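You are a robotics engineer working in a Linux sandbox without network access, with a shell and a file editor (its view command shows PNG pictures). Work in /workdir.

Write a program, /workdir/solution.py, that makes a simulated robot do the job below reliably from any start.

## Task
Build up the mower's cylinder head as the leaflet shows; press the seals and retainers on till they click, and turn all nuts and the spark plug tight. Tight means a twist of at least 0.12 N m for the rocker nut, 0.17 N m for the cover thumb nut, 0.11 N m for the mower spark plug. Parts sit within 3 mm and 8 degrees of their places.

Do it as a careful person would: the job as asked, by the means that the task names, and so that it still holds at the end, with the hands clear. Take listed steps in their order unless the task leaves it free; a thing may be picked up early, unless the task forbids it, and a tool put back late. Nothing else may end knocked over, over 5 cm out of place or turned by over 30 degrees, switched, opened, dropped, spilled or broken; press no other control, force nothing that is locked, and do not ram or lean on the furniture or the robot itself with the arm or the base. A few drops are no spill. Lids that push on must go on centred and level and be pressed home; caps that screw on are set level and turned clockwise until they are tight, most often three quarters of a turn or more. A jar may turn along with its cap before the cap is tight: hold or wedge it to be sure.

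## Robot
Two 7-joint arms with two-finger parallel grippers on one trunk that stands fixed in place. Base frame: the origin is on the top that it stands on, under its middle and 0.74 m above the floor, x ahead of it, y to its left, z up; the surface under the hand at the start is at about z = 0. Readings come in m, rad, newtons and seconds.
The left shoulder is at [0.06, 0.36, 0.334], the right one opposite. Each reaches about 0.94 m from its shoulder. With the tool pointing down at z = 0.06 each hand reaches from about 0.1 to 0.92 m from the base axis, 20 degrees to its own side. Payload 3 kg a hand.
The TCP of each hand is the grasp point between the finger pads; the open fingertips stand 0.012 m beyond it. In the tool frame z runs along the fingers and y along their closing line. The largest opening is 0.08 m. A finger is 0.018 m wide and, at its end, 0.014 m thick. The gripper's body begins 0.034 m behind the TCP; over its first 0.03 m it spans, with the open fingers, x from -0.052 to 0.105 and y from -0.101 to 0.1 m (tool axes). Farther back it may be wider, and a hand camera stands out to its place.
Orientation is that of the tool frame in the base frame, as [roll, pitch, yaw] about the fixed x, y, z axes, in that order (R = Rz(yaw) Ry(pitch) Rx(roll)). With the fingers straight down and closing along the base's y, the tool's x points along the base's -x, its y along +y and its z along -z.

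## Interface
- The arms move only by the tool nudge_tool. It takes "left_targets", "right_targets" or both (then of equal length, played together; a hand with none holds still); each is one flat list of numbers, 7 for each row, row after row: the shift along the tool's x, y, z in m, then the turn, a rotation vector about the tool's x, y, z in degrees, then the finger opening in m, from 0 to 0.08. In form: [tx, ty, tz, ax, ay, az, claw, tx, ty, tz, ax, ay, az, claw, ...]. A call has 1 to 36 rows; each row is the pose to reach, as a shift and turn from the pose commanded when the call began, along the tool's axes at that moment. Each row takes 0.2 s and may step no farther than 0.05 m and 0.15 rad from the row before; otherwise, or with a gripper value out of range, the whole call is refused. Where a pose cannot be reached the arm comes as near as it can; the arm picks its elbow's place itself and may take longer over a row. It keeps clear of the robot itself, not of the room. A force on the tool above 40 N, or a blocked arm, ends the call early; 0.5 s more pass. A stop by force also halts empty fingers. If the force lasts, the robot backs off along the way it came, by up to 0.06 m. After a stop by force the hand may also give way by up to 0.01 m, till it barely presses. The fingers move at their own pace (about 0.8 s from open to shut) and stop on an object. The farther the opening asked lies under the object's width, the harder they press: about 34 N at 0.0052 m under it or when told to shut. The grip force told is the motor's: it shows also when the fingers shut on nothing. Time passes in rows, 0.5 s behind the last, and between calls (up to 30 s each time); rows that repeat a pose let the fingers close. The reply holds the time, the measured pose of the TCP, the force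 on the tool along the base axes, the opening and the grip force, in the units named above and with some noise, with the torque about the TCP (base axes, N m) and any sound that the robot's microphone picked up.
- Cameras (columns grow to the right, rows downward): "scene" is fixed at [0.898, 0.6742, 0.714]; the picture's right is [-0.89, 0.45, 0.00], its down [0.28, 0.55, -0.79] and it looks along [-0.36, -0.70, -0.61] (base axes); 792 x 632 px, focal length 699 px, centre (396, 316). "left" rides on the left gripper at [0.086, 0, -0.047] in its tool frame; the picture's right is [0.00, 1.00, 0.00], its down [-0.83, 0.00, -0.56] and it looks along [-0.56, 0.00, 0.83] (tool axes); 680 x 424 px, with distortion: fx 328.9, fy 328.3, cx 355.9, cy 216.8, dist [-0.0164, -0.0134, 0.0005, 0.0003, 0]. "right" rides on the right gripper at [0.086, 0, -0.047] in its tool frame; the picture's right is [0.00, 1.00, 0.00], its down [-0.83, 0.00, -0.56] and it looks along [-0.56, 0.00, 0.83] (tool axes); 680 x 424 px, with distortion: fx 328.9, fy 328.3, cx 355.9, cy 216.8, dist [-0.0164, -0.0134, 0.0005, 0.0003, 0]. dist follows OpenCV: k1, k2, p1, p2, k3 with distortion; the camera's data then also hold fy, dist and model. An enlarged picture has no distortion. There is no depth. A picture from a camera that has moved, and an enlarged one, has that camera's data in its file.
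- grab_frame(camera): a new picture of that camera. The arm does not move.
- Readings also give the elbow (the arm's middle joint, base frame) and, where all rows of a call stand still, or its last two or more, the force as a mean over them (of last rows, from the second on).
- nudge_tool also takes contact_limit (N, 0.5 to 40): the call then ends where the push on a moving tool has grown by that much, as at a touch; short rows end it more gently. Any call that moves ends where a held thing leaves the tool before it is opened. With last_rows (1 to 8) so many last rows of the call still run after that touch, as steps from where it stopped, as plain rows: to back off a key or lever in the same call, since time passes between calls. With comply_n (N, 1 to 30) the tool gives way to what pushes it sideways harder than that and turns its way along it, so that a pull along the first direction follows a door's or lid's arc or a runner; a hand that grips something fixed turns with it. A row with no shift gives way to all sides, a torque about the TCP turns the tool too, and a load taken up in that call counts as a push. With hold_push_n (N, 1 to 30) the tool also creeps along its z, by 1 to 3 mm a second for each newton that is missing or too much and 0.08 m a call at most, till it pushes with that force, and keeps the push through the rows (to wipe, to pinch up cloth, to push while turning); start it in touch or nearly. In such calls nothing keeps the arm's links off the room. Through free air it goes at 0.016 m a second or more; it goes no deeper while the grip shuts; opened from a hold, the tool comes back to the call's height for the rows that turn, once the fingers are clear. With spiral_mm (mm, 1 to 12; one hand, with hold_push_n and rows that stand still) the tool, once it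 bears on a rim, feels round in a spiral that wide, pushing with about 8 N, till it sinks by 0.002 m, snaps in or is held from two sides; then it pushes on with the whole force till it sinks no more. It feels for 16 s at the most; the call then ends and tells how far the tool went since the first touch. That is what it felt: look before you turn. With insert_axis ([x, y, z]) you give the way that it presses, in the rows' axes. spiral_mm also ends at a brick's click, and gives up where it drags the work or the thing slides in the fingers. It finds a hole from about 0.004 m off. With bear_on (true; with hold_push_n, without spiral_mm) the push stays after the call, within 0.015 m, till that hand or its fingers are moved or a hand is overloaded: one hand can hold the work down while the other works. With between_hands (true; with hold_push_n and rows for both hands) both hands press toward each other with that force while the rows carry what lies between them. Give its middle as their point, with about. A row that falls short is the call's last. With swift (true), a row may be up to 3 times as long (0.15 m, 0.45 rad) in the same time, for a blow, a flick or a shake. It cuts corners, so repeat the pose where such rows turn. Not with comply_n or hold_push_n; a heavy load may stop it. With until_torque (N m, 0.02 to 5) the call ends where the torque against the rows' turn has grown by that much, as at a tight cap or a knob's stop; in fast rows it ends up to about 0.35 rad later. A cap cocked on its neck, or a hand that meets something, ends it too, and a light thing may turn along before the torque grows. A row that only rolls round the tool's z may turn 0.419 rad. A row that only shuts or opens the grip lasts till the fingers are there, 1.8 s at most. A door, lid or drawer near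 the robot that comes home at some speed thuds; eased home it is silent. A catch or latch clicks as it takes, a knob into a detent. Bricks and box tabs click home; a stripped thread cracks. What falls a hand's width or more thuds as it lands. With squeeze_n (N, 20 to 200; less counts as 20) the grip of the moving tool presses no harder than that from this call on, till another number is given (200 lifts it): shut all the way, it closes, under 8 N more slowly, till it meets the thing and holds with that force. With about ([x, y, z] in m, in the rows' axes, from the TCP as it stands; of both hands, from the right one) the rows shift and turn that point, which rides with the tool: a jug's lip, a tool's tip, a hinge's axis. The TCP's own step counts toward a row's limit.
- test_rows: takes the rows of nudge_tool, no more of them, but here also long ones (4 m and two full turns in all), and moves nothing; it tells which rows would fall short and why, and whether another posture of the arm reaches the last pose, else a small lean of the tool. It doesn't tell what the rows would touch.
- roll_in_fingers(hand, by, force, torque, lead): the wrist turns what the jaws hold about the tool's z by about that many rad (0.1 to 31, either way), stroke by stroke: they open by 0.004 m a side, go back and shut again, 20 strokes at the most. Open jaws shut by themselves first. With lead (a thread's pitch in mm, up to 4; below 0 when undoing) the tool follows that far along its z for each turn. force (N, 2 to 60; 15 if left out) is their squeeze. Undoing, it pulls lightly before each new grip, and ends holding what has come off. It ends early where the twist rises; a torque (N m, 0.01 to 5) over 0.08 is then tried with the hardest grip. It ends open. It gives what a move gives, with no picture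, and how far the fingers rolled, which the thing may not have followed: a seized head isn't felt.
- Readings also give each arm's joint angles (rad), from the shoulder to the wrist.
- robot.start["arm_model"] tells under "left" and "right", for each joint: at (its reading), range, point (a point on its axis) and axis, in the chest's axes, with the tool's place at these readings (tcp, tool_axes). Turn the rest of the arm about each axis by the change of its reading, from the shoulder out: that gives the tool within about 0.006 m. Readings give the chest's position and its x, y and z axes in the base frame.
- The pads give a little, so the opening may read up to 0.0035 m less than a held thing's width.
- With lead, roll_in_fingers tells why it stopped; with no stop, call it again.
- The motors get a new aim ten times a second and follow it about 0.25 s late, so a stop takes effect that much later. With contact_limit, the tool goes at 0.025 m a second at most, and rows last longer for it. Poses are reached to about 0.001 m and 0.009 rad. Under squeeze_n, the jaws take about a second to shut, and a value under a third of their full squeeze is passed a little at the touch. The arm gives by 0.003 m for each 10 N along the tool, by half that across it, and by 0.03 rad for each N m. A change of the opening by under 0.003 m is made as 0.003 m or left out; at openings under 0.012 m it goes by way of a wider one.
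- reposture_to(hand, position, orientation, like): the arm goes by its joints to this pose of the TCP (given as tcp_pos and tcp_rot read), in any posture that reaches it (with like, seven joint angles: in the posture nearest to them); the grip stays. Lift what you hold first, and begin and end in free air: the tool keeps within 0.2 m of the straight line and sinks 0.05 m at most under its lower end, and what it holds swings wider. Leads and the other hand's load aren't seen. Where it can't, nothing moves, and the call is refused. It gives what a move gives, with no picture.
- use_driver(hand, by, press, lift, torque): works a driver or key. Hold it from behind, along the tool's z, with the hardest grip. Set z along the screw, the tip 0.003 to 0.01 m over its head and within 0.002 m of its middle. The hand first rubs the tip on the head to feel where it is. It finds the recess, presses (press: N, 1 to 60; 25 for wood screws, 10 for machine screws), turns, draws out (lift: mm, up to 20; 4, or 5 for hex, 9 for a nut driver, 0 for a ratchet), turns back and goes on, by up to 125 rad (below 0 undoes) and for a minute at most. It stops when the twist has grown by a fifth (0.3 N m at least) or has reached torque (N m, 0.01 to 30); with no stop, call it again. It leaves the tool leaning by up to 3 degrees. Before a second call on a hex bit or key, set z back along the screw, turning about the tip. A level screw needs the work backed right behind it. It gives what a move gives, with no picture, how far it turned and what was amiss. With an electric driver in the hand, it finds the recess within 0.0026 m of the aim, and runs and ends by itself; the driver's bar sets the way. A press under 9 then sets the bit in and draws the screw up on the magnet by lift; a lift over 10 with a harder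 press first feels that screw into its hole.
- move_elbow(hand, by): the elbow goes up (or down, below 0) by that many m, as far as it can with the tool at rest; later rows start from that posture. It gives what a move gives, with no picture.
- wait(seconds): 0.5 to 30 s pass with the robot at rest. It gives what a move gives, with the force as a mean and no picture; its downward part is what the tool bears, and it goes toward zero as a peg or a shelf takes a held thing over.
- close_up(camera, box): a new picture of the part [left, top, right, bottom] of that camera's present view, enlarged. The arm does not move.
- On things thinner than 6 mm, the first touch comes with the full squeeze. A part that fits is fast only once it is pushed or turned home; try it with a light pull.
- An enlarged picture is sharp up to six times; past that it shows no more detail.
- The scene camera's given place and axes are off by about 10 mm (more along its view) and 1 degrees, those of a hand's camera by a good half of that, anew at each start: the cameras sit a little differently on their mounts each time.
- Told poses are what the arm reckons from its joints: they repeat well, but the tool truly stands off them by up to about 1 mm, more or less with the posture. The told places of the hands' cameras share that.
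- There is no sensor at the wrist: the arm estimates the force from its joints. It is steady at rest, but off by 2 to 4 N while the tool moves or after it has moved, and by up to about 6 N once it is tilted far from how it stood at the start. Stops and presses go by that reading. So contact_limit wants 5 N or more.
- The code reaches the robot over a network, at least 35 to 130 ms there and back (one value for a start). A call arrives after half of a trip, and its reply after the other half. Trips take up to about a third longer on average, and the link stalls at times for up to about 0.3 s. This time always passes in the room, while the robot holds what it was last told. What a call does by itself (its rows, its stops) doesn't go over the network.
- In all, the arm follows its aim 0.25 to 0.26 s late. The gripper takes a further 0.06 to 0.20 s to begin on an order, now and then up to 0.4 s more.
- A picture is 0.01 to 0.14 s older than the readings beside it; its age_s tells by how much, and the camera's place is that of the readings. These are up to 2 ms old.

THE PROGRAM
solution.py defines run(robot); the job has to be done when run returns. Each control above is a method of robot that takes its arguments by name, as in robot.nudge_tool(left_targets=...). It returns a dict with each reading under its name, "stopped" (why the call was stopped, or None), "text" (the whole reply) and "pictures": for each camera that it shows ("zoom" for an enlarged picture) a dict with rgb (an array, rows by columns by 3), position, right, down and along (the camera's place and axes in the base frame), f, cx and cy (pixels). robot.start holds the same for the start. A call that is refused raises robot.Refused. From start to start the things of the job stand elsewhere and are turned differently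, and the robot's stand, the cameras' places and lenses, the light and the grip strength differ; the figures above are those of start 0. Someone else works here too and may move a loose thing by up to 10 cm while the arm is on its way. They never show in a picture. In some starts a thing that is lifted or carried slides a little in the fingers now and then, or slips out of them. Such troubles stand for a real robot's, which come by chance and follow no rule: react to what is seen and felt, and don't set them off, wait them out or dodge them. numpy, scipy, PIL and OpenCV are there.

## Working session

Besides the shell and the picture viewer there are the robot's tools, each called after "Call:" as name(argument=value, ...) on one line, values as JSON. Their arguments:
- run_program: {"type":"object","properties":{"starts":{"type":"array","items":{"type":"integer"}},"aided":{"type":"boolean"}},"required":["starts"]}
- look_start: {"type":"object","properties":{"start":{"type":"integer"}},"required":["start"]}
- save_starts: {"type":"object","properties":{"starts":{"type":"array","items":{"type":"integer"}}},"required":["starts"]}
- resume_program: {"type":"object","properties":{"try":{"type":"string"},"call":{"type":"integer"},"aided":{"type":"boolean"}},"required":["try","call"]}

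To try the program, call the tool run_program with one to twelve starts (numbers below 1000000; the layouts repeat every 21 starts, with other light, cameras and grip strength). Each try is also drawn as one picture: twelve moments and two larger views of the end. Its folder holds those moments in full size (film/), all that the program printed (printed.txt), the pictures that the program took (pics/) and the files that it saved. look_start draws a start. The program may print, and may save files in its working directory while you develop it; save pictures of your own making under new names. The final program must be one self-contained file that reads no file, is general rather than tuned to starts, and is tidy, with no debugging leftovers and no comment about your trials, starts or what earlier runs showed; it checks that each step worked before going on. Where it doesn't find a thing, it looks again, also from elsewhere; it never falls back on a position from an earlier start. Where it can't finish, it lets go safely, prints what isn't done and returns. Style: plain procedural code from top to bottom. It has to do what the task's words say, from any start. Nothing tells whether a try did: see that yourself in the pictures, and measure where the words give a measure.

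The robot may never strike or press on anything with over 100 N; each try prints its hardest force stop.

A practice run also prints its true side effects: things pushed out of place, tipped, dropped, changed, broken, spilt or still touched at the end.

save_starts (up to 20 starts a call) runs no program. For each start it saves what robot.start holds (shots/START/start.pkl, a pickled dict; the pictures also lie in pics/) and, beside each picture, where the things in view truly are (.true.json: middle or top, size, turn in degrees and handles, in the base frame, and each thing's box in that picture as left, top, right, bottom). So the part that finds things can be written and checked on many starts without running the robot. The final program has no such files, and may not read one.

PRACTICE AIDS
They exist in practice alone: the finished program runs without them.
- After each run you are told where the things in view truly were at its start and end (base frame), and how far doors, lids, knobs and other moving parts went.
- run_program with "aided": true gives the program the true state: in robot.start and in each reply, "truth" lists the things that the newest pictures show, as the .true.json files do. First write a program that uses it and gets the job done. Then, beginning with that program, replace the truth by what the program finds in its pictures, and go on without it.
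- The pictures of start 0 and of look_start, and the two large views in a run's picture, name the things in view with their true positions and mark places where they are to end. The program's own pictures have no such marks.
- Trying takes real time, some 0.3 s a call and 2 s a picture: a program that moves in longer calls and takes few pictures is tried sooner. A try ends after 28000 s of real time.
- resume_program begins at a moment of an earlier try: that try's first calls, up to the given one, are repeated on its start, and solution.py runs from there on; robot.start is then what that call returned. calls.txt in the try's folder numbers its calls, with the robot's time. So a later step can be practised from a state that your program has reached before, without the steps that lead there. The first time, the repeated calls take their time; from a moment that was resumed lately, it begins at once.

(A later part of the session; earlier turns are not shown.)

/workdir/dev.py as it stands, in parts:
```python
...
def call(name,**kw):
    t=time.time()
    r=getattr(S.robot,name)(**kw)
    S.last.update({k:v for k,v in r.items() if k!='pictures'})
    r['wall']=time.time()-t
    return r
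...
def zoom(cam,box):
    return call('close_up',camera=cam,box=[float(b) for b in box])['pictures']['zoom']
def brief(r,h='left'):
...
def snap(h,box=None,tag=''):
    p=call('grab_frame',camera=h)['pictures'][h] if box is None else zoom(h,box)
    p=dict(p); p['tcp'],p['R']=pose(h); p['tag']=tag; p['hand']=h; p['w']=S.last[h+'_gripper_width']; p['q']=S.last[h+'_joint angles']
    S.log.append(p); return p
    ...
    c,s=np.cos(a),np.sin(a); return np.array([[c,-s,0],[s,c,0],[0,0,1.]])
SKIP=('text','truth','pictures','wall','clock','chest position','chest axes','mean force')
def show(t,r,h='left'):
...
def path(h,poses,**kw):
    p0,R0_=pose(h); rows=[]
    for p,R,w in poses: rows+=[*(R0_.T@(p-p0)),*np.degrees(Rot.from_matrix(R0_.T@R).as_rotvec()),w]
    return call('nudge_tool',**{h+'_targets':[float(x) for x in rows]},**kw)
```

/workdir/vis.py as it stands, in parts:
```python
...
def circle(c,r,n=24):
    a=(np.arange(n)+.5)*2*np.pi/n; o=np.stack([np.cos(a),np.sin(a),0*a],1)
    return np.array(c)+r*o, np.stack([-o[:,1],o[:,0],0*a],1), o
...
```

```bash
mkdir -p /workdir/src; cd /workdir; cat > src/a_geometry.py <<'E'
"""Builds up the mower's cylinder head as the leaflet shows.

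Lengths are in mm and angles in degrees. A pose is a 4 x 4 matrix, in the base frame unless
named otherwise. Each thing is described once, as a stack of convex slabs; that gives its
outline for the cameras as well as the room that the gripper has to leave it.
"""
import cv2
import numpy as np
from numpy.linalg import inv, norm
from scipy.spatial.transform import Rotation

HANDS = ('left', 'right')
SIDE = {'left': 1, 'right': -1}
TIP = 12  # the fingertips stand this far beyond the TCP
DECK = 85  # height of the head's deck over the table

state = {}


class Trouble(Exception):
    """A step did not work."""


# ---------------------------------------------------------------- poses and shapes

def pose(x=0, y=0, z=0, yaw=0, pitch=0, roll=0):
    frame = np.eye(4)
    frame[:3, :3] = Rotation.from_euler('xyz', [roll, pitch, yaw], degrees=True).as_matrix()
    frame[:3, 3] = x, y, z
    return frame


def tool(x=0, y=0, z=0, yaw=0, tilt=0, lean=0):
    """The tool pointing down. A positive tilt raises its camera, lean tips it along the jaws."""
    return pose(x, y, z, yaw, 180 + tilt, lean)


def small(step):
    """The pose of a shift and a rotation vector."""
    frame = np.eye(4)
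    frame[:3, :3] = cv2.Rodrigues(np.radians(step[3:6]))[0]
    frame[:3, 3] = step[:3]
    return frame


def raised(frame, height):
    return pose(z=height) @ frame


def apply(frame, points):
    return np.asarray(points) @ frame[:3, :3].T + frame[:3, 3]


def place_of(frame):
    return frame[:3, 3]


def turn_of(frame):
    return Rotation.from_matrix(frame[:3, :3]).as_rotvec(degrees=True)


def yaw_of(frame):
    return np.degrees(np.arctan2(-frame[0, 1], frame[1, 1]))


def angle_between(one, other):
    """The angle between the z axes of two poses."""
    return np.degrees(np.arccos(np.clip(one[:3, 2] @ other[:3, 2], -1, 1)))


def wrap(angle):
    return (angle + 180) % 360 - 180


def box(x0, x1, y0, y1):
    return [(x1, y0), (x1, y1), (x0, y1), (x0, y0)]


def contour(corners, radius):
    """Points and normals round the hull of discs at the corners, which run counter-clockwise."""
    corners = np.array(corners, float)
    along = np.roll(corners, -1, 0) - corners
    facing = np.arctan2(-along[:, 0], along[:, 1])
    points, angles = [], []
    for i, corner in enumerate(corners):
        sweep = (facing[i] - facing[i - 1]) % (2 * np.pi) or 2 * np.pi
        count = int(np.ceil(sweep / (0.131 if radius > 2 else 0.8)))
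        length = int(np.ceil(norm(along[i]) / 4))
        angles += list(facing[i - 1] + sweep * (np.arange(count) + 0.5) / count)
        angles += [facing[i]] * length
        points += [corner] * count + [corner + along[i] * (k + 0.5) / length for k in range(length)]
    normals = np.stack([np.cos(angles), np.sin(angles)], 1)
    return np.array(points) + radius * normals, normals


def slab(corners, radius, bottom, top, edges='outline', bevel=0.0):
    """An upright convex prism. Of its edges the cameras use 'outline', 'top', 'sides' or 'none'."""
    points, normals = contour(corners, radius)
    straight = (norm(normals - np.roll(normals, 1, 0), axis=1) < 1e-9)
    walls = np.unique(np.vstack([normals[straight], normals[::2]]).round(6), axis=0)
    planes = [(*wall, 0, -(np.array(corners) @ wall).max() - radius) for wall in walls]
    return dict(points=points, normals=normals, bottom=bottom, top=top, edges=edges, bevel=bevel,
                planes=np.array(planes + [(0, 0, 1, -top), (0, 0, -1, bottom)]))


def hole(corners, radius, top, far_radius=None, far_top=None):
    """A hole, which shows its upper rim on the near side and maybe a lower one on the far side."""
    points, normals = contour(corners, radius)
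    return dict(points=points, normals=normals, top=top, edges='hole',
                far_points=points + normals * ((far_radius or radius) - radius),
                far_top=top if far_top is None else far_top)


def solids(shape):
    return [piece for piece in shape if piece['edges'] != 'hole']


AXIS = [(0, 0)]
HEXAGON = [(48, -46), (48, 46), (0, 80), (-48, 46), (-48, -46), (0, -80)]
ROCKER = [(-36, -3), (-30, -5.2), (0, -10), (25, -7.3), (29, -5.3), (31.3, -2), (31.3, 2), (29, 5.3),
          (25, 7.3), (0, 10), (-30, 5.2), (-36, 3)]
BOTH = (1, -1)

SHAPES = {
    'seal': [slab(AXIS, 7.2, 6.9, 12, bevel=0.3), slab(AXIS, 7.5, 0, 6.9, 'sides'), hole(AXIS, 3.2, 12)],
    'spring': [slab(AXIS, 12.2, 0, 30, bevel=2.5), hole(AXIS, 9, 28)],
    'retainer': [slab(AXIS, 12.46, 3.8, 10.5, bevel=1), slab(AXIS, 8.5, 0, 3.8, 'none'),
                 hole(AXIS, 4.74, 10.5, 3.22, 9)],
    'plate': [slab(box(-13.8, 13.8, -29.8, 29.8), 8.1, 0, 2.7),
              slab(box(-14.5, 14.5, -2, 2), 0.8, 2.7, 18.5, 'top')]
    + [hole([(-12, 26 * s)], 6.1, 2.7, far_top=0.5) for s in BOTH]
    + [hole([(12, 26 * s)], 4.55, 2.7, far_top=0.5) for s in BOTH],
    'pushrod': [slab(AXIS, 3, 0, 94, bevel=1)],
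    'rocker': [slab(ROCKER, 1, 5.9, 15.5), slab([(24, 0)], 6, 0, 19, 'none'), hole(AXIS, 3.35, 15.5)],
    'rocker nut': [slab(AXIS, 8.6, 0, 15, 'top'), hole(AXIS, 3.2, 15)],
    'gasket': [slab(HEXAGON, 12, 0, 4), hole(box(-47.8, 47.8, -45.8, 45.8), 0.1, 4, far_top=0)]
    + [hole([(0, 80 * s)], 3.65, 4) for s in BOTH],
    'cover': [slab(HEXAGON, 12, 0, 4), slab(box(-36.6, 36.6, -35.1, 35.1), 10.9, 4, 75, 'top', 3.5),
              slab(box(-42, 42, -40, 40), 11, 4, 30, 'none'), slab(AXIS, 11, 75, 91, 'none'),
              slab(AXIS, 12.6, 91, 97, 'top', 0.6)] + [hole([(0, 80 * s)], 3.7, 4) for s in BOTH],
    'thumb nut': [slab(AXIS, 11.3, 21, 32, bevel=1.5), slab(AXIS, 7.95, 0, 21)],
    'plug': [slab(AXIS, 6.2, 30, 60, 'sides'), slab(AXIS, 3, 60, 68, bevel=1),
             slab(AXIS, 11, 20, 30, 'top'), slab(AXIS, 7, 0, 20, 'sides')],
    'rack': [slab(box(-23, 23, -70, 70), 1, 0, 40, 'top')],
    'board': [slab(box(-66, 66, -62, 62), 0.1, 0, 5, 'none')]
    + [slab(box(-66, 66, 52.5 * s - 4, 52.5 * s + 4), 0.1, 5, 16, 'none') for s in BOTH],
    'leaflet': [slab(box(-30, 0, -209, 209), 0.1, 0, 1)]
    + [slab(box(-150, -z / 2, -210, 210), 0.1, z, z + 30, 'none') for z in range(0, 270, 30)],
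    'head': [slab(HEXAGON, 12, -10, 0, 'top'), slab(box(-46, 46, -48, 48), 12, -DECK, -10, 'none'),
             slab([(94, 0), (55, 6), (55, -6)], 17, -DECK, -24.6, 'none'), hole([(94, 0)], 7.7, -24.6),
             slab(box(-57, 106, -92, 92), 8, -DECK, -76, 'none')]
    + [slab([(u, 86 * s)], 10, -76, -68, 'none') for u in (-51, 100) for s in BOTH]
    + [piece for s in BOTH for piece in (
        slab([(-30, 26 * s)], 5.4, 3, 12, 'sides'), slab([(-30, 26 * s)], 3, 12, 44, 'sides'),
        slab([(0, 26 * s)], 5, 0, 44, 'sides'), slab([(0, 26 * s)], 3, 44, 61, 'none'),
        slab([(0, 80 * s)], 3, 0, 17, 'none'), hole([(24, 26 * s)], 3.7, 0))],
}


def fingers(opening):
    """Both fingers, in the tool frame."""
    steps = ((9, 15, -6, TIP), (10.5, 21, -20, -6), (10.5, 26, -34, -20))
    return [slab(box(-width, width, *sorted((s * opening / 2, s * (opening / 2 + thick)))), 0.1, z0, z1)
            for s in BOTH for width, thick, z0, z1 in steps]


def skin(shape, spacing=4):
    """Points all over the walls and the upper faces of a shape's slabs."""
    found = []
    for piece in solids(shape):
        low, high = piece['points'].min(0), piece['points'].max(0)
        grid = np.mgrid[low[0]:high[0]:spacing, low[1]:high[1]:spacing].reshape(2, -1).T
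        walls = piece['planes'][:-2]
        found.append(at_height(grid[(grid @ walls[:, :2].T + walls[:, 3]).max(1) < 0], piece['top']))
        count = int(np.ceil((piece['top'] - piece['bottom']) / 8)) + 1
        found += [at_height(piece['points'], z) for z in np.linspace(piece['bottom'], piece['top'], count)]
    return np.vstack(found)


def at_height(points, height):
    return np.column_stack([points, np.broadcast_to(height, len(points))])


PALM = skin([slab(box(-12, 12, -92, 92), 9, -110, -34), slab(box(-52, -20, -21, 21), 0.1, -80, -45),
             slab(box(68, 105, -22, 22), 0.1, -95, -44), slab(AXIS, 52, -210, -110)])


def hidden(points, eye, shape, frame):
    """Which of the points a shape hides from the eye."""
    back = inv(frame)
    points, eye = apply(back, points), apply(back, eye)
    covered = np.zeros(len(points), bool)
    for piece in solids(shape):
        planes = piece['planes']
        here = points @ planes[:, :3].T + planes[:, 3] + 0.4
        there = planes[:, :3] @ eye + planes[:, 3] + 0.4
        crossing = here / np.where(np.abs(here - there) < 1e-9, 1e-9, here - there)
        enter = np.where(here > 0, np.where(there < here, crossing, 2), 0).max(1)
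        leave = np.where((there > 0) & (there > here), crossing, 1).min(1)
        covered |= (enter < leave) & (enter < 1)
    return covered


def clearance(points, things):
    """How far the points stay from the things, with all that lies under an upright one counted in."""
    least = 30.0
    low, high = points.min(0) - 30, points.max(0) + 30
    for thing in things:
        frame = thing['pose']
        for piece in solids(SHAPES[thing['kind']]):
            rims = apply(frame, np.vstack([at_height(piece['points'], piece[z]) for z in ('top', 'bottom')]))
            near, far = rims.min(0), rims.max(0)
            if (far < low).any() or (near > high).any():
                continue
            close = points[(points < far + least).all(1) & (points[:, :2] > near[:2] - least).all(1)]
            if len(close):
                planes = piece['planes'][:-1] if frame[2, 2] > 0.9 else piece['planes']
                gaps = apply(inv(frame), close) @ planes[:, :3].T + planes[:, 3]
                least = max(0.0, min(least, gaps.max(1).min()))
    return least


E
cat > src/b_motion.py <<'E'
# ---------------------------------------------------------------- moving the arms

def act(name, **arguments):
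    reply = getattr(state['robot'], name)(**arguments)
    state.update({key: value for key, value in reply.items() if key.startswith(HANDS)})
    return reply


def tcp(hand):
    return pose(*np.multiply(state[hand + '_tcp_pos'], 1000), *np.degrees(state[hand + '_tcp_rot'])[::-1])


def width(hand):
    return state[hand + '_gripper_width'] * 1000


def play_rows(hand, rows, **options):
    """Runs rows of shift, turn and opening, as nudge_tool takes them but in mm."""
    state['opening'][hand] = rows[-1][6]
    scaled = np.array(rows, float) * [0.001, 0.001, 0.001, 1, 1, 1, 0.001]
    return act('nudge_tool', **{hand + '_targets': scaled.ravel().tolist()}, **options)


def play(hand, poses, openings=None, **options):
    back = inv(tcp(hand))
    openings = np.broadcast_to(state['opening'][hand] if openings is None else openings, len(poses))
    return play_rows(hand, [[*place_of(back @ goal), *turn_of(back @ goal), opening]
                            for goal, opening in zip(poses, openings)], **options)


def jaws(hand, opening):
    return play_rows(hand, [[0, 0, 0, 0, 0, 0, opening]])


def line(start, goal, step=45, spin=0):
    """Poses from start to goal, turning by spin about the vertical and for the rest the short way."""
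    rest = turn_of(inv(pose(yaw=spin) @ start) @ goal)
    shift = place_of(goal) - place_of(start)
    count = int(max(1, np.ceil(norm(shift) / step), np.ceil((abs(spin) + norm(rest)) / 8)))
    poses = []
    for share in np.arange(1, count + 1) / count:
        poses.append(pose(yaw=spin * share) @ start @ small([0, 0, 0, *(rest * share)]))
        poses[-1][:3, 3] = place_of(start) + shift * share
    return poses


def move(hand, goal, opening=None, step=45, **options):
    return play(hand, line(tcp(hand), goal, step), opening, **options)


def feel(hand, goal, limit=6):
    """Moves slowly to a pose; tells whether something was met on the way."""
    step = max(5, norm(place_of(goal) - place_of(tcp(hand))) / 34)
    return bool(move(hand, goal, step=step, contact_limit=limit)['stopped'])


def settle(hand, goal, tolerance=0.3):
    for _ in range(3):
        if norm(place_of(tcp(hand)) - place_of(goal)) < tolerance and angle_between(tcp(hand), goal) < 0.4:
            return
        play(hand, line(tcp(hand), goal) + [goal])


def shoulder(hand):
    return np.array([60, 360 * SIDE[hand], 334])


def bearing(hand, frame):
    x, y, _ = place_of(frame) - shoulder(hand)
    return np.degrees(np.arctan2(y, x))


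def wrist_roll(hand, frame):
    """How far the last joint stands from the middle of its range."""
    return wrap(yaw_of(frame) - bearing(hand, frame) + 45 * SIDE[hand])


def stretch(hand, frame):
    """How far the wrist is from the shoulder."""
    return norm(apply(frame, [0, 0, -207]) - shoulder(hand))


def reachable(hand, frame):
    return abs(wrist_roll(hand, frame)) < 145 and stretch(hand, frame) < 785


def travel(hand, goal, opening=None, height=230):
    """Goes up, across in front of the leaflet and down to a pose."""
    start = tcp(hand)
    way = [raised(start, max(0, height - start[2, 3])), raised(goal, max(0, height - goal[2, 3]))]
    if norm(place_of(goal)[:2] - place_of(start)[:2]) > 100 and min(way[0][2, 3], way[1][2, 3]) < 320:
        way[1:1] = [pose(x=410 - end[0, 3]) @ end for end in way if end[0, 3] < 400]
    poses = []
    for index, end in enumerate(way + [goal]):
        begin = poses[-1] if poses else start
        spin = wrist_roll(hand, end) - wrist_roll(hand, begin) + bearing(hand, end) - bearing(hand, begin)
        if index == 0 or not np.allclose(begin, end):
            poses += line(begin, end, spin=spin)
    poses.append(goal)
    while poses:
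        back = inv(tcp(hand))
        count = next((i for i, p in enumerate(poses) if i == 36 or norm(turn_of(back @ p)) > 165), len(poses))
        openings = [state['opening'][hand] if opening is None or p[2, 3] < height - 1 and norm(
            place_of(p)[:2] - place_of(start)[:2]) < 1 else opening for p in poses[:count]]
        if play(hand, poses[:count], openings)['stopped']:
            break
        poses = poses[count:]
    if norm(place_of(tcp(hand)) - place_of(goal)) > 5 or norm(turn_of(inv(tcp(hand)) @ goal)) > 3:
        raise Trouble('the %s arm did not get to its place' % hand)
    if opening is not None and opening != state['opening'][hand]:
        jaws(hand, opening)


def park(hand):
    rest = tool(450, 430 * SIDE[hand], 340)
    if norm(place_of(tcp(hand)) - place_of(rest)) > 20:
        travel(hand, rest, height=260)


def use(hand):
    """Gives one hand the room by parking the other."""
    park('right' if hand == 'left' else 'left')


E
cat > src/c_vision.py <<'E'
# ---------------------------------------------------------------- pictures and outlines

def camera_pose(shot):
    frame = np.eye(4)
    frame[:3, :3] = Rotation.from_matrix(np.array([shot['right'], shot['down'], shot['along']]).T).as_matrix()
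    frame[:3, 3] = np.multiply(shot['position'], 1000)
    return frame


def eye_of(shot):
    return shot['tool'] @ state['mount'][shot['hand']]


def project(shot, points, eye=None):
    seen = apply(inv(eye_of(shot) if eye is None else eye), points)
    x, y = seen[..., 0] / np.maximum(seen[..., 2], 1), seen[..., 1] / np.maximum(seen[..., 2], 1)
    k1, k2, p1, p2, k3 = shot.get('dist', np.zeros(5))
    r = np.minimum(x * x + y * y, 2)
    gain = 1 + r * (k1 + r * (k2 + r * k3))
    x, y = x * gain + 2 * p1 * x * y + p2 * (r + 2 * x * x), y * gain + p1 * (r + 2 * y * y) + 2 * p2 * x * y
    return np.stack([shot['f'] * x + shot['cx'], shot.get('fy', shot['f']) * y + shot['cy']], -1) - 0.5


def picture(hand, points=None):
    """A picture from a hand's camera, enlarged so that the points fill it if there are any."""
    if points is None:
        shot = act('grab_frame', camera=hand)['pictures'][hand]
    else:
        lens = dict(state['lens'][hand], hand=hand, tool=tcp(hand))
        size = np.array(lens['rgb'].shape[1::-1], float)
        seen = np.clip(project(lens, points), 0, size)
        half = size / 2 * np.clip(((seen.max(0) - seen.min(0)) / size).max(), 1 / 6, 1)
        middle = np.clip((seen.max(0) + seen.min(0)) / 2, half, size - half)
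        corners = np.clip([middle - half, middle + half], 0, size)
        shot = act('close_up', camera=hand, box=corners.ravel().tolist())['pictures']['zoom']
    shot = dict(shot, hand=hand, opening=width(hand), tool=camera_pose(shot) @ inv(state['told mount'][hand]))
    shot['smooth'] = cv2.GaussianBlur(shot['rgb'].astype(np.float32), (0, 0), 1.0)
    return shot


def around(kind, frame, margin):
    """The corners of a box round a thing."""
    pieces = solids(SHAPES[kind])
    points = np.vstack([piece['points'] for piece in pieces])
    low = [*points.min(0), min(piece['bottom'] for piece in pieces)]
    high = [*points.max(0), max(piece['top'] for piece in pieces)]
    ends = zip(np.subtract(low, margin), np.add(high, margin))
    return apply(frame, np.stack(np.meshgrid(*ends), -1).reshape(-1, 3))


def outline(shot, kind, frame, others=()):
    """The edges of a thing that a picture should show: points, directions and weights in its frame."""
    eye = place_of(eye_of(shot))
    local = apply(inv(frame), eye)
    found = []
    for piece in SHAPES[kind]:
        points, normals, edges = piece['points'], piece['normals'], piece['edges']
        facing = ((local[:2] - points) * normals).sum(1)
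        near = facing > 0
        along = at_height(normals[:, ::-1] * [-1, 1], 0)
        length = norm(np.roll(points, 1, 0) - np.roll(points, -1, 0), axis=1) / 2
        above = local[2] > piece['top']
        if edges == 'hole':
            rim = np.where(near[:, None], at_height(points, piece['top']),
                           at_height(piece['far_points'], piece['far_top']))
            found.append((rim, along, 2 * length * above, at_height(points, piece['top'])))
            continue
        top, bottom = piece['top'] - piece['bevel'], piece['bottom']
        if edges in ('outline', 'top'):
            shown = (near != above) | (above and edges == 'top' and not piece['bevel'])
            found.append((at_height(points, top), along, length * shown, at_height(points, piece['top'])))
        if edges == 'outline':
            rim = at_height(points, bottom)
            found.append((rim, along, length * (near != (local[2] < bottom)), rim))
        if edges in ('outline', 'sides') and top - bottom > 4:
            count = int((top - bottom) // 2)
            for i in np.flatnonzero(near != np.roll(near, 1)):
                graze = points[i if abs(facing[i]) < abs(facing[i - 1]) else i - 1]
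                wall = at_height(np.tile(graze, (count, 1)), np.linspace(bottom + 1, top - 1, count))
                slant = norm(local[:2] - graze) / norm(local - wall[0])
                found.append((wall, np.tile([0, 0, 1], (count, 1)), np.full(count, 2 * slant), wall))
    points, along, weights, tests = (np.concatenate(column) for column in zip(*found))
    keep = weights > 0
    points, along, weights, tests = points[keep], along[keep], weights[keep], apply(frame, tests[keep])
    pixels = project(shot, apply(frame, points))
    keep = (pixels > 4).all(1) & (pixels < np.array(shot['rgb'].shape[1::-1]) - 5).all(1)
    blockers = [(SHAPES[kind], frame), (fingers(shot['opening']), shot['tool'])]
    for shape, where in blockers + [(SHAPES[thing['kind']], thing['pose']) for thing in others]:
        keep[keep] = ~hidden(tests[keep], eye, shape, where)
    return points[keep], along[keep], weights[keep]


def drawn(shot, frame, points, along):
    """Where outline points lie in a picture, and the normals of the outline there."""
    pixels = project(shot, apply(frame, points))
    tangent = project(shot, apply(frame, points + 0.1 * along)) - pixels
    return pixels, tangent[:, ::-1] * [1, -1] / (norm(tangent, axis=1, keepdims=True) + 1e-9)


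def edge_field(shot):
    """For each pixel the doubled direction of its edge, as a complex number no longer than one."""
    if 'field' not in shot:
        slope = sum(cv2.Sobel(shot['smooth'], cv2.CV_32F, *axis) * unit for axis, unit in (((1, 0), 1), ((0, 1), 1j))) / 8
        power = (np.abs(slope) ** 2).sum(2)
        shot['grain'] = float(np.sqrt(np.median(power)))
        shot['field'] = ((slope ** 2).sum(2) / (power + (2 * shot['grain'] + 0.7) ** 2)).astype(np.complex64)
    return shot['field']


def slide(shot, pixels, normals, weights, span):
    """The shift in the picture at which an outline lies best on edges, and how well."""
    span = int(span)
    field = np.pad(edge_field(shot), span)
    score = np.zeros((2 * span + 1,) * 2, np.float32)
    wanted = (normals[:, 0] - 1j * normals[:, 1]) ** 2 * weights / (weights.sum() + 1e-9)
    for (u, v), direction in zip(pixels.round().astype(int), wanted.astype(np.complex64)):
        score += (field[v:v + 2 * span + 1, u:u + 2 * span + 1] * direction).real
    score = cv2.GaussianBlur(score, (0, 0), 0.8)
    v, u = np.unravel_index(score.argmax(), score.shape)
    return np.array([u - span, v - span]), score[v, u]


def nearest_edges(shot, pixels, normals, reach):
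    """The distance along each normal to the edge that suits best, and how far that can be trusted."""
    edge_field(shot)
    steps = np.arange(-reach - 2, reach + 2.01, 0.5)
    profile = 0
    for aside in (-1.5, 0, 1.5):
        spots = ((pixels + aside * normals[:, ::-1] * [-1, 1])[:, None] + steps[:, None] * normals[:, None])
        profile = profile + cv2.remap(shot['smooth'], spots.astype(np.float32), None, cv2.INTER_LINEAR,
                                      borderMode=cv2.BORDER_REPLICATE) / 3
    slope, steps = norm(profile[:, 4:] - profile[:, :-4], axis=2) / 2, steps[2:-2]
    peak = np.pad((slope[:, 1:-1] >= slope[:, :-2]) & (slope[:, 1:-1] > slope[:, 2:]), ((0, 0), (1, 1)))
    best = np.clip((slope * peak * np.exp(-0.5 * (steps / reach) ** 2)).argmax(1), 1, len(steps) - 2)
    rows = np.arange(len(best))
    before, top, after = (slope[rows, best + k] for k in (-1, 0, 1))
    offsets = steps[best] + 0.25 * np.clip((before - after) / np.minimum(before - 2 * top + after, -1e-6), -1, 1)
    return offsets, np.clip(top / (shot['grain'] + 0.5) - 1, 0, 1) * peak[rows, best]


def pixel_scale(shot, frame):
    """Pixels for each mm at a pose."""
    return shot['f'] / max(apply(inv(eye_of(shot)), place_of(frame))[2], 30)


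def fit(shots, kind, guess, spread, search=0, pivot=None, others=(), mount_spread=(0,) * 6):
    """Lays a thing's outline on the edges in the pictures. Gives its pose and the share that is matched.

    spread is the doubt about the guess along and about the axes of pivot, search the distance
    within which the outline is first looked for. With mount_spread the camera is fitted as well.
    """
    hand = shots[0]['hand']
    pivot = guess if pivot is None else pivot
    body, mount = inv(pivot) @ guess, state['mount'][hand]
    spread = np.array([*spread, *mount_spread], float)
    free = np.flatnonzero(spread)
    change = np.zeros(12)
    frame, match = guess, 0.0
    for round_number, reach in enumerate((8, 6, 4, 3, 2.5, 2.5)):
        slopes, misses, trusts, matched, total = [], [], [], 0, 0
        for shot in shots:
            points, along, weights = outline(shot, kind, frame, others)
            if len(points) < 6:
                continue
            pixels, normals = drawn(shot, frame, points, along)
            shift = np.zeros(2)
            if search and round_number == 0:
                shift = slide(shot, pixels, normals, weights, min(search * pixel_scale(shot, frame), 110) + 2)[0]
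            offsets, trust = nearest_edges(shot, pixels + shift, normals, reach)
            columns = []
            for index in free:
                probe = change + 0.01 * (np.arange(12) == index)
                moved = project(shot, apply(pivot @ small(probe) @ body, points), shot['tool'] @ mount @ small(probe[6:]))
                columns.append(((moved - pixels) * normals).sum(1) / 0.01 * spread[index])
            slopes.append(np.stack(columns, 1))
            misses.append(offsets + normals @ shift)
            trusts.append(trust * weights * 30 / weights.sum())
            aligned = (edge_field(shot)[tuple(pixels.round().astype(int)[:, ::-1].T)]
                       * (normals[:, 0] - 1j * normals[:, 1]) ** 2).real > 0.15
            matched += (weights * aligned * (trust > 0) * (np.abs(offsets) < 2)).sum()
            total += weights.sum()
        if not slopes:
            return guess, 0.0
        slopes, misses, trusts = np.vstack(slopes), np.concatenate(misses), np.concatenate(trusts)
        step = np.zeros(len(free))
        widest = max(reach / 2, np.abs(misses).mean())
        for softness in np.geomspace(widest, max(0.7, reach / 6), 8):
            weighted = slopes.T * trusts / (1 + ((misses - slopes @ step) / softness) ** 2)
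            step = np.linalg.solve(weighted @ slopes + np.eye(len(free)), weighted @ misses - change[free] / spread[free])
        change[free] += step * spread[free]
        frame, match = pivot @ small(change) @ body, matched / total
        state['mount'][hand] = mount @ small(change[6:])
    return frame, match


def best_yaw(shot, kind, frame, turns, search):
    """The pose among some turns about the vertical whose outline lies best on edges."""
    scores = []
    for turn in turns:
        turned = pose(*place_of(frame), turn) @ pose(*-place_of(frame)) @ frame
        points, along, weights = outline(shot, kind, turned)
        score = slide(shot, *drawn(shot, turned, points, along), weights, search * pixel_scale(shot, frame) + 2)[1]
        scores.append((score, turn, turned))
    return max(scores, key=lambda entry: entry[:2])[2]


E
cat > harness.py <<'E'
"""Development only: wraps the robot so that replies are logged, and replays such logs."""
import pickle, time, cv2, numpy as np, importlib.util, sys, os, traceback
def load(path='/workdir/prog.py'):
    spec=importlib.util.spec_from_file_location('prog',path); m=importlib.util.module_from_spec(spec); spec.loader.exec_module(m); return m
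def pack(r):
    r=dict(r)
    if r.get('pictures'):
        r['pictures']={k:dict(p,rgb=cv2.imencode('.png',np.ascontiguousarray(p['rgb']))[1]) for k,p in r['pictures'].items()}
    return r
def unpack(r):
    r=dict(r)
    if r.get('pictures'): r['pictures']={k:dict(p,rgb=cv2.imdecode(p['rgb'],1)) for k,p in r['pictures'].items()}
    return r
class Logged:
    def __init__(s,robot):
        s._r=robot; s.start=robot.start; s.Refused=robot.Refused; s._f=open('replies.pkl','wb'); s.n=0; s.clock=0; s.last=robot.start
        pickle.dump(('start',{},pack(robot.start)),s._f)
    def __getattr__(s,name):
        def f(**kw):
            try: r=getattr(s._r,name)(**kw)
            except s.Refused as e:
                pickle.dump((name,kw,{'refused':str(e)}),s._f); s._f.flush(); raise
            s.n+=1; s.clock=r.get('clock',s.clock); s.last=r
            pickle.dump((name,kw,pack(r)),s._f); s._f.flush(); return r
        return f
def records(d):
    f=open(os.path.join(d,'replies.pkl'),'rb')
    while True:
        try: yield pickle.load(f)
        except EOFError: return
class End(BaseException): pass
class Replay:
    class Refused(Exception): pass
    def __init__(s,d):
        s._it=records(d); s.start=unpack(next(s._it)[2]); s.n=0; s.clock=0; s.last=s.start
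    def __getattr__(s,name):
        def f(**kw):
            try: n,k,r=next(s._it)
            except StopIteration: raise End('log ends')
            if n!=name: raise End(f'diverged at call {s.n+1}: log has {n}, program asks {name}')
            if 'refused' in r: raise s.Refused(r['refused'])
            s.n+=1; s.clock=r.get('clock',s.clock); s.last=unpack(r); return s.last
        return f
def overlay(P,shot,kind,frame,others=(),text='',k=1):
    im=cv2.resize(np.ascontiguousarray(shot['rgb'][:,:,::-1]),None,fx=k,fy=k,interpolation=cv2.INTER_CUBIC) if k!=1 else np.ascontiguousarray(shot['rgb'][:,:,::-1])
    pts,al,w=P.outline(shot,kind,frame,others)
    if len(pts):
        px,n=P.drawn(shot,frame,pts,al); off,tr=P.nearest_edges(shot,px,n,2.5)
        for a,o,t in zip(px,off,tr): cv2.circle(im,tuple(int(round(q)) for q in (a+.5)*k-.5),2,(0,255,0) if t>0 and abs(o)<2 else (0,0,255),-1)
    cv2.putText(im,text,(4,22),0,0.75,(0,255,255),2)
    return im
def mont(ims,cols,path,sc=1):
    ims=[cv2.resize(i,None,fx=sc,fy=sc,interpolation=cv2.INTER_AREA) for i in ims]
    h=max(i.shape[0] for i in ims); w=max(i.shape[1] for i in ims)
    M=np.zeros((-(-len(ims)//cols)*h,cols*w,3),np.uint8)
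    for k,i in enumerate(ims): M[k//cols*h:k//cols*h+i.shape[0],k%cols*w:k%cols*w+i.shape[1]]=i
    cv2.imwrite(path,M)
E
cat > src/d_survey.py <<'E'
# ---------------------------------------------------------------- finding things

# How things look from above: colour, the height of their foot over the table, the turns to try.
LOOKS = {
    'leaflet': ('grey', 0, range(-20, 21, 2)),
    'head': ('grey', DECK, range(-40, 41, 5)),
    'cover': ('neutral', 0, range(-90, 90, 10)),
    'gasket': ('warm', 16, range(-90, 90, 10)),
    'rack': ('warm', 0, range(-90, 90, 10)),
    'plate': ('warm', 0, range(-90, 90, 15)),
    'rocker': ('red', 0, range(-180, 180, 15)),
    'spring': ('blue', 0, [0]),
    'retainer': ('warm', 0, [0]),
    'thumb nut': ('neutral', 0, [0]),
    'rocker nut': ('neutral', 0, [0]),
    'seal': ('green', 0, [0]),
}


def begin(robot):
    state.clear()
    state.update(robot.start, robot=robot, things=[], head={}, mount={})
    state['lens'] = {hand: robot.start['pictures'][hand] for hand in HANDS}
    state['opening'] = {hand: min(80, width(hand)) for hand in HANDS}
    state['told mount'] = {hand: inv(tcp(hand)) @ camera_pose(state['lens'][hand]) for hand in HANDS}
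    state['mount'] = dict(state['told mount'])


def aim(hand, target, distance, yaw, tilt):
    """The tool pose from which the camera looks at a point."""
    turned = tool(yaw=yaw, tilt=tilt)
    return pose(*(target - apply(turned @ state['mount'][hand], [0, 0, distance]))) @ turned


def look_down(hand, x, y, height, tilt=28):
    """Brings the camera over a spot, or as near to it as the arm reaches."""
    turned = tool(tilt=tilt)
    goal = pose(*([x, y, height] - place_of(turned @ state['mount'][hand]))) @ turned
    while stretch(hand, goal) > 745:
        inward = shoulder(hand)[:2] - place_of(goal)[:2]
        goal = pose(*(10 * inward / norm(inward))) @ goal
    travel(hand, goal, 80, height=min(230, goal[2, 3]))


E
cat src/[a-z]_*.py > prog.py
cat > solution.py <<'E'
import sys; sys.path.insert(0,'/workdir')
import harness, numpy as np, pickle
from numpy.linalg import inv
def run(robot):
    P=harness.load(); robot=harness.Logged(robot); P.begin(robot); S=P.state; log=[]
    def pic(h,tag,pts=None,**kw):
        s=P.picture(h,pts); s.pop('smooth'); s['tag']=tag; s['truth']=robot.last.get('truth'); s.update(kw); log.append(s); return s
    try:
        P.use('left'); P.look_down('left',430,0,500,32); s=pic('left','first')
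        # rough head from the dark base plate and light deck
        sh=dict(s); sh['smooth']=P.cv2.GaussianBlur(s['rgb'].astype(np.float32),(0,0),1.)
        g=P.pose(420,0,85); pts,al,w=P.outline(sh,'head',g); px,n=P.drawn(sh,g,pts,al); d,sc=P.slide(sh,px,n,w,100)
        k=P.pixel_scale(sh,g); H,m=P.fit([sh],'head',P.pose(420+d[1]/k,d[0]/k,85),(10,10,0,0,0,3),8); print('head',H[:3,3].round(1),m)
        for h in P.HANDS:
            P.use(h); sg=P.SIDE[h]
            for dist,yaw,tilt in ((260,0,34),(185,0,0),(190,45,10),(185,-50,3),(230,-100,20),(185,-150,5)):
                P.travel(h,P.aim(h,H[:3,3]+[10,0,0],dist,yaw*sg,tilt),80,height=200); P.act('wait',seconds=.5)
                pic(h,'cal',P.apply(H,[[-65,-65,0],[-65,65,0],[0,95,0],[0,-95,0],[65,65,0],[65,-65,0],[110,0,-25],[-30,30,50],[-30,-30,50],[0,30,50],[0,-30,50]]),head=H)
            P.look_down(h,380,H[1,3]+290*sg,440); pic(h,'survey'); P.look_down(h,540,H[1,3]+230*sg,440); pic(h,'survey')
            names=['stem seal','valve spring','spring retainer','guide plate','rocker arm','rocker nut','pushrod'] if h=='left' else ['cork gasket','rocker cover','cover thumb nut']
            kinds=dict(zip(['stem seal','valve spring','spring retainer','guide plate','rocker arm','rocker nut','pushrod','cork gasket','rocker cover','cover thumb nut'],['seal','spring','retainer','plate','rocker','rocker nut','rack','gasket','cover','thumb nut']))
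            T=[t for s in log[-2:] for t in s['truth']]+robot.start['truth']
            for nme in names:
                c=[np.array(t['centre'])*1000 for t in T if t['name']==nme]
                if not c: continue
                c=min(c,key=lambda q:np.linalg.norm(q[:2]-H[:2,3]-[20,0]))
                P.look_down(h,c[0],c[1],330); pic(h,'near',kind=kinds[nme],at=c)
                pic(h,'zoom',P.around(kinds[nme],P.pose(c[0],c[1],0),35 if nme=='pushrod' else 12),kind=kinds[nme],at=c)
    finally:
        pickle.dump((S['told mount'],S['lens'],log),open('log.pkl','wb'))
E
python - <<'E'
import time,harness,numpy as np
t=time.time(); P=harness.load(); print(time.time()-t, len(P.PALM))
t=time.time(); f=P.fingers(30); print(time.time()-t)
a=P.tool(400,0,200,10,5); b=P.tool(500,100,250,-120,30)
print(P.yaw_of(a),P.yaw_of(b),len(P.line(a,b,spin=-130)),np.abs(P.line(a,b,spin=-130)[-1]-b).max())
E
```

```text
0.25423431396484375 4230
0.0012156963348388672
10.000000000000002 -119.99999999999999 20 2.220446049250313e-16
```

Call:
run_program(starts=[2,5,7,9], aided=true)

```text
start 2: the program ran to its end; ended at 90 s after 78 calls; force stops 0; side effects: none; picture: runs/019_start2/film.png
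truly, at the start (base frame, m): valve spring middle [0.556, 0.104, 0.015], turned 85.0 degrees; pushrod middle [0.232, 0.25, 0.055], turned 65.0 degrees; rocker arm middle [0.642, 0.314, 0.01], turned 90.0 degrees; valve spring middle [0.45, 0.162, 0.015], turned 82.0 degrees; pushrod middle [0.25, 0.289, 0.055], turned 65.0 degrees; rocker arm middle [0.548, 0.332, 0.01], turned 80.0 degrees; guide plate middle [0.639, 0.048, 0.01], turned 111.0 degrees; cork gasket middle [0.422, -0.308, 0.018], turned 100.0 degrees; rocker cover middle [0.597, -0.269, 0.049], turned 104.0 degrees; stem seal middle [0.641, 0.181, 0.006], turned 99.0 degrees; spring retainer middle [0.496, 0.154, 0.005], turned 126.0 degrees; rocker nut middle [0.342, 0.274, 0.008], turned 108.0 degrees; cover thumb nut middle [0.618, -0.03, 0.016], turned 109.0 degrees; stem seal middle [0.546, 0.182, 0.006], turned 92.0 degrees; spring retainer middle [0.535, 0.274, 0.005], turned 67.0 degrees; rocker nut middle [0.514, 0.378, 0.008], turned 51.0 degrees
truly, at the end (base frame, m): valve spring middle [0.556, 0.104, 0.015], turned 85.0 degrees; pushrod middle [0.232, 0.25, 0.055], turned 65.0 degrees; rocker arm middle [0.642, 0.314, 0.01], turned 90.0 degrees; valve spring middle [0.45, 0.162, 0.015], turned 82.0 degrees; pushrod middle [0.25, 0.289, 0.055], turned 65.0 degrees; rocker arm middle [0.548, 0.332, 0.01], turned 80.0 degrees; guide plate middle [0.639, 0.048, 0.01], turned 111.0 degrees; cork gasket middle [0.422, -0.308, 0.018], turned 100.0 degrees; rocker cover middle [0.597, -0.269, 0.049], turned 104.0 degrees; stem seal middle [0.641, 0.181, 0.006], turned 99.0 degrees; spring retainer middle [0.496, 0.154, 0.005], turned 126.0 degrees; rocker nut middle [0.342, 0.274,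 0.008], turned 108.0 degrees; cover thumb nut middle [0.618, -0.03, 0.016], turned 109.0 degrees; stem seal middle [0.546, 0.182, 0.006], turned 92.0 degrees; spring retainer middle [0.535, 0.274, 0.005], turned 67.0 degrees; rocker nut middle [0.514, 0.378, 0.008], turned 51.0 degrees
head [415.   39.6  85. ] 0.9776620958545078

start 5: the program ran to its end; ended at 91 s after 78 calls; force stops 0; side effects: none; picture: runs/019_start5/film.png
truly, at the start (base frame, m): valve spring middle [0.623, 0.067, 0.015], turned 84.0 degrees; pushrod middle [0.308, 0.287, 0.055], turned 111.0 degrees; rocker arm middle [0.537, 0.326, 0.01], turned 83.0 degrees; valve spring middle [0.557, 0.249, 0.015], turned 98.0 degrees; pushrod middle [0.293, 0.326, 0.055], turned 111.0 degrees; rocker arm middle [0.602, 0.37, 0.01], turned 94.0 degrees; guide plate middle [0.597, -0.024, 0.01], turned 78.0 degrees; cork gasket middle [0.407, -0.235, 0.018], turned 77.0 degrees; rocker cover middle [0.584, -0.302, 0.049], turned 78.0 degrees; stem seal middle [0.489, 0.148, 0.006], turned 61.0 degrees; spring retainer middle [0.601, 0.119, 0.005], turned 122.0 degrees; rocker nut middle [0.498, 0.246, 0.008], turned 69.0 degrees; cover thumb nut middle [0.62, -0.136, 0.016], turned 105.0 degrees; stem seal middle [0.618, 0.224, 0.006], turned 80.0 degrees; spring retainer middle [0.563, 0.192, 0.005], turned 97.0 degrees; rocker nut middle [0.479, 0.428, 0.008], turned 105.0 degrees
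truly, at the end (base frame, m): valve spring middle [0.623, 0.067, 0.015], turned 84.0 degrees; pushrod middle [0.308, 0.287, 0.055], turned 111.0 degrees; rocker arm middle [0.537, 0.326, 0.01], turned 83.0 degrees; valve spring middle [0.557, 0.249, 0.015], turned 98.0 degrees; pushrod middle [0.293, 0.326, 0.055], turned 111.0 degrees; rocker arm middle [0.602, 0.37, 0.01], turned 94.0 degrees; guide plate middle [0.597, -0.024, 0.01], turned 78.0 degrees; cork gasket middle [0.407, -0.235, 0.018], turned 77.0 degrees; rocker cover middle [0.584, -0.302, 0.049], turned 78.0 degrees; stem seal middle [0.489, 0.148, 0.006], turned 61.0 degrees; spring retainer middle [0.601, 0.119, 0.005], turned 122.0 degrees; rocker nut middle [0.498, 0.246, 0.008], turned 69.0 degrees; cover thumb nut middle [0.62, -0.136, 0.016], turned 105.0 degrees; stem seal middle [0.618, 0.224, 0.006], turned 80.0 degrees; spring retainer middle [0.563, 0.192, 0.005], turned 97.0 degrees; rocker nut middle [0.479, 0.428, 0.008], turned 105.0 degrees
head [415.5  38.2  85. ] 0.979036209449032

start 7: the program ran to its end; ended at 89 s after 78 calls; force stops 0; side effects: none; picture: runs/019_start7/film.png
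truly, at the start (base frame, m): valve spring middle [0.449, 0.288, 0.015], turned 118.0 degrees; pushrod middle [0.321, 0.36, 0.055], turned 58.0 degrees; rocker arm middle [0.543, 0.344, 0.01], turned 88.0 degrees; valve spring middle [0.633, 0.149, 0.015], turned 75.0 degrees; pushrod middle [0.343, 0.396, 0.055], turned 58.0 degrees; rocker arm middle [0.549, 0.418, 0.01], turned 94.0 degrees; guide plate middle [0.597, 0.075, 0.01], turned 124.0 degrees; cork gasket middle [0.419, -0.314, 0.018], turned 95.0 degrees; rocker cover middle [0.577, -0.292, 0.049], turned 89.0 degrees; stem seal middle [0.51, 0.218, 0.006], turned 108.0 degrees; spring retainer middle [0.434, 0.219, 0.005], turned 60.0 degrees; rocker nut middle [0.387, 0.221, 0.008], turned 89.0 degrees; cover thumb nut middle [0.648, -0.041, 0.016], turned 94.0 degrees; stem seal middle [0.514, 0.176, 0.006], turned 127.0 degrees; spring retainer middle [0.558, 0.263, 0.005], turned 64.0 degrees; rocker nut middle [0.481, 0.38, 0.008], turned 82.0 degrees
truly, at the end (base frame, m): valve spring middle [0.449, 0.288, 0.015], turned 118.0 degrees; pushrod middle [0.321, 0.36, 0.055], turned 58.0 degrees; rocker arm middle [0.543, 0.344, 0.01], turned 88.0 degrees; valve spring middle [0.633, 0.149, 0.015], turned 75.0 degrees; pushrod middle [0.343, 0.396, 0.055], turned 58.0 degrees; rocker arm middle [0.549, 0.418, 0.01], turned 94.0 degrees; guide plate middle [0.597, 0.075, 0.01], turned 124.0 degrees; cork gasket middle [0.419, -0.314, 0.018], turned 95.0 degrees; rocker cover middle [0.577, -0.292, 0.049], turned 89.0 degrees; stem seal middle [0.51, 0.218, 0.006], turned 108.0 degrees; spring retainer middle [0.434, 0.219, 0.005], turned 60.0 degrees; rocker nut middle [0.387, 0.221, 0.008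], turned 89.0 degrees; cover thumb nut middle [0.648, -0.041, 0.016], turned 94.0 degrees; stem seal middle [0.514, 0.176, 0.006], turned 127.0 degrees; spring retainer middle [0.558, 0.263, 0.005], turned 64.0 degrees; rocker nut middle [0.481, 0.38, 0.008], turned 82.0 degrees
head [420.2  28.8  85. ] 0.9620280474909312

start 9: the program ran to its end; ended at 90 s after 78 calls; force stops 0; side effects: none; picture: runs/019_start9/film.png
truly, at the start (base frame, m): valve spring middle [0.569, 0.092, 0.015], turned 90.0 degrees; pushrod middle [0.416, 0.173, 0.055], turned 118.0 degrees; rocker arm middle [0.545, 0.233, 0.01], turned 72.0 degrees; valve spring middle [0.655, 0.052, 0.015], turned 67.0 degrees; pushrod middle [0.396, 0.21, 0.055], turned 118.0 degrees; rocker arm middle [0.638, 0.248, 0.01], turned 75.0 degrees; guide plate middle [0.567, -0.003, 0.01], turned 108.0 degrees; cork gasket middle [0.28, -0.284, 0.018], turned 108.0 degrees; rocker cover middle [0.581, -0.405, 0.049], turned 92.0 degrees; stem seal middle [0.528, 0.166, 0.006], turned 102.0 degrees; spring retainer middle [0.477, 0.063, 0.005], turned 96.0 degrees; rocker nut middle [0.565, 0.131, 0.008], turned 71.0 degrees; cover thumb nut middle [0.56, -0.142, 0.016], turned 50.0 degrees; stem seal middle [0.635, 0.115, 0.006], turned 77.0 degrees; spring retainer middle [0.376, 0.08, 0.005], turned 51.0 degrees; rocker nut middle [0.459, 0.325, 0.008], turned 71.0 degrees
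truly, at the end (base frame, m): valve spring middle [0.569, 0.092, 0.015], turned 90.0 degrees; pushrod middle [0.416, 0.173, 0.055], turned 118.0 degrees; rocker arm middle [0.545, 0.233, 0.01], turned 72.0 degrees; valve spring middle [0.655, 0.052, 0.015], turned 67.0 degrees; pushrod middle [0.396, 0.21, 0.055], turned 118.0 degrees; rocker arm middle [0.638, 0.248, 0.01], turned 75.0 degrees; guide plate middle [0.567, -0.003, 0.01], turned 108.0 degrees; cork gasket middle [0.28, -0.284, 0.018], turned 108.0 degrees; rocker cover middle [0.581, -0.405, 0.049], turned 92.0 degrees; stem seal middle [0.528, 0.166, 0.006], turned 102.0 degrees; spring retainer middle [0.477, 0.063, 0.005], turned 96.0 degrees; rocker nut middle [0.565, 0.131, 0.008], turned 71.0 degrees; cover thumb nut middle [0.56, -0.142, 0.016], turned 50.0 degrees; stem seal middle [0.635, 0.115, 0.006], turned 77.0 degrees; spring retainer middle [0.376, 0.08, 0.005], turned 51.0 degrees; rocker nut middle [0.459, 0.325, 0.008], turned 71.0 degrees
head [419.3 -59.9  85. ] 0.9615342346610177
```

```bash
cd /workdir; cat >> src/d_survey.py <<'E'
def table_height(hand):
    return state['head'][hand][2, 3] - DECK if hand in state['head'] else 0.0


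def tints(shot):
    """Red against green, green against blue and brightness of each pixel, less those of the table."""
    red, green, blue = np.moveaxis(np.log(shot['smooth'] + 4), 2, 0)
    tint = np.dstack([red - green, green - blue, (red + green + blue) / 3])
    spots = np.mgrid[330:680:6, -480:480:6, 0:1].reshape(3, -1).T
    pixels = project(shot, spots).round().astype(int)
    pixels = pixels[(pixels >= 0).all(1) & (pixels < tint.shape[1::-1]).all(1)]
    samples = tint[pixels[:, 1], pixels[:, 0]]
    return tint - np.median(samples, 0).astype(np.float32)


def coloured(tint, colour):
    """How surely the tints are of a colour, from 0 to 1."""
    hue, spread, least, most = {'blue': (-127, 30, 0.4, 9), 'green': (160, 30, 0.25, 9), 'red': (0, 25, 0.3, 9),
                                'warm': (78, 30, 0.15, 9)}.get(colour, (-135, 35, 0.09, 0.4))
    strength = np.hypot(tint[..., 0], tint[..., 1])
    sure = np.abs(wrap(np.degrees(np.arctan2(tint[..., 1], tint[..., 0])) - hue)) < spread
    if colour == 'grey':
        sure &= tint[..., 2] > -0.2
    return (sure * (strength < most) * np.clip(2 * strength / least - 1.5, 0, 1)).astype(np.float32)


def stencil(kind, turn, cell):
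    """A filter that answers to a thing's upper face in its colour with another colour round it."""
    points = apply(pose(yaw=turn), at_height(SHAPES[kind][0]['points'], 0))[:, :2] / cell
    half = int(np.abs(points).max() + 9 / cell) + 2
    face = np.zeros((2 * half + 1,) * 2, np.uint8)
    cv2.fillConvexPoly(face, ((points[:, ::-1] + half) * 16).round().astype(np.int32), 1, shift=4)
    away = cv2.distanceTransform(1 - face, cv2.DIST_L2, 3) * cell
    band = (away > 2.5) & (away < 8)
    return (face / face.sum() - band / band.sum()).astype(np.float32)


def candidates(shot, tint, kind, area):
    """Poses in an area (x0, x1, y0, y1) at which a picture has a patch like the thing, the best first."""
    colour, foot, turns = LOOKS[kind]
    foot += table_height(shot['hand'])
    size = np.abs(SHAPES[kind][0]['points']).max()
    cell = 1.0 if size < 20 else 2.0 if size < 50 else 3.0
    xs, ys = np.arange(area[0] - size, area[1] + size, cell), np.arange(area[2] - size, area[3] + size, cell)
    spots = np.stack(np.meshgrid(xs, ys, [foot + SHAPES[kind][0]['top']], indexing='ij'), -1)[:, :, 0]
    patch = cv2.remap(coloured(tint, colour), project(shot, spots).astype(np.float32), None, cv2.INTER_LINEAR)
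    answers = np.array([cv2.filter2D(patch, -1, stencil(kind, turn, cell)) for turn in turns])
    score, found = answers.max(0), []
    while score.max() > 0.3 and len(found) < 8:
        i, j = np.unravel_index(score.argmax(), score.shape)
        if area[0] <= xs[i] <= area[1] and area[2] <= ys[j] <= area[3]:
            found.append((pose(xs[i], ys[j], foot, turns[answers[:, i, j].argmax()]), score[i, j]))
        cv2.circle(score, (int(j), int(i)), int(1.2 * size / cell), 0, -1)
    return found


E
cat src/[a-z]_*.py > prog.py
cat > t1.py <<'E'
import harness,pickle,sys,glob,time,numpy as np,cv2
P=harness.load(); S=P.state
def load(d):
    tm,lens,log=pickle.load(open(d+'/log.pkl','rb')); S.clear(); S.update(things=[],head={},lens=lens,mount=dict(tm)); S['told mount']=tm
    for s in log: s['smooth']=cv2.GaussianBlur(s['rgb'].astype(np.float32),(0,0),1.)
    return log
if __name__=='__main__':
  ims=[]
  for d in sorted(glob.glob('runs/019*')):
    log=load(d); s=log[0]; tint=P.tints(s)
    for k in ('head','leaflet'):
        t=time.time(); c=P.candidates(s,tint,k,(200,650,-300,300)); print(d,k,[(f[:2,3].round(),round(P.yaw_of(f)),round(float(sc),2)) for f,sc in c],round(time.time()-t,2))
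        f,m=P.fit([s],k,c[0][0],(8,8,0,0,0,4),8); ims.append(harness.overlay(P,s,k,f,text=f'{k} {m:.2f}'))
        if k=='head': H=f
    for h in P.HANDS:
        C=[s for s in log if s['tag']=='cal' and s['hand']==h]; t=time.time()
        f,m=P.fit(C,'head',H,(10,10,5,0,0,3),15,mount_spread=(5,5,5,.7,.7,.7)); 
        f2,m2=P.fit(C,'head',f,(10,10,5,0,0,3),3,mount_spread=(5,5,5,.7,.7,.7)); dm=np.linalg.inv(S['told mount'][h])@S['mount'][h]
        print(h,f[:3,3].round(2),round(m,2),f2[:3,3].round(2),round(P.yaw_of(f2),2),round(m2,2),dm[:3,3].round(2),P.turn_of(dm).round(2),round(time.time()-t,1))
        print('    single',[ (P.fit([s],'head',f2,(2,2,2,0,0,0))[0][:3,3]-f2[:3,3]).round(2).tolist() for s in C])
        if d.endswith('5') and h=='left': ims+=[harness.overlay(P,s,'head',f2) for s in C]
  harness.mont(ims,4,'pics/a.png',.55)
E
python t1.py
```

```text
runs/019_start2 head [(array([414.,  40.]), 0, 0.85), (array([ 246., -206.]), -40, 0.44), (array([219.,  37.]), 20, 0.38)] 0.04
runs/019_start2 leaflet [(array([288.,   7.]), 2, 0.35)] 0.09
left [415.08  40.05  85.38] 0.97 [415.08  40.05  85.57] 0.41 0.96 [-1.86  3.82 -5.21] [ 0.5   0.27 -0.26] 0.6
    single [[0.08, 0.01, 0.23], [0.25, -0.03, 0.12], [-0.18, -0.08, -0.14], [-0.09, 0.06, 0.07], [-0.06, 0.03, -0.27], [0.05, 0.02, 0.08]]
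right [415.08  40.11  85.02] 0.96 [415.08  40.11  85.16] -0.06 0.95 [-2.45  6.69 -1.83] [ 0.21 -0.35 -0.3 ] 0.6
    single [[0.01, 0.05, -0.04], [-0.05, -0.04, -0.09], [0.0, 0.11, 0.02], [0.05, -0.02, 0.18], [0.07, -0.01, -0.01], [-0.24, -0.05, 0.12]]
runs/019_start5 head [(array([414.,  37.]), 0, 0.82), (array([ 213., -221.]), -20, 0.41), (array([225.,  64.]), 20, 0.4), (array([ 285., -110.]), 15, 0.32)] 0.04
runs/019_start5 leaflet [] 0.08Traceback (most recent call last):
  File "/workdir/t1.py", line 13, in <module>
    f,m=P.fit([s],k,c[0][0],(8,8,0,0,0,4),8); ims.append(harness.overlay(P,s,k,f,text=f'{k} {m:.2f}'))
                    ~^^^
IndexError: list index out of range
```

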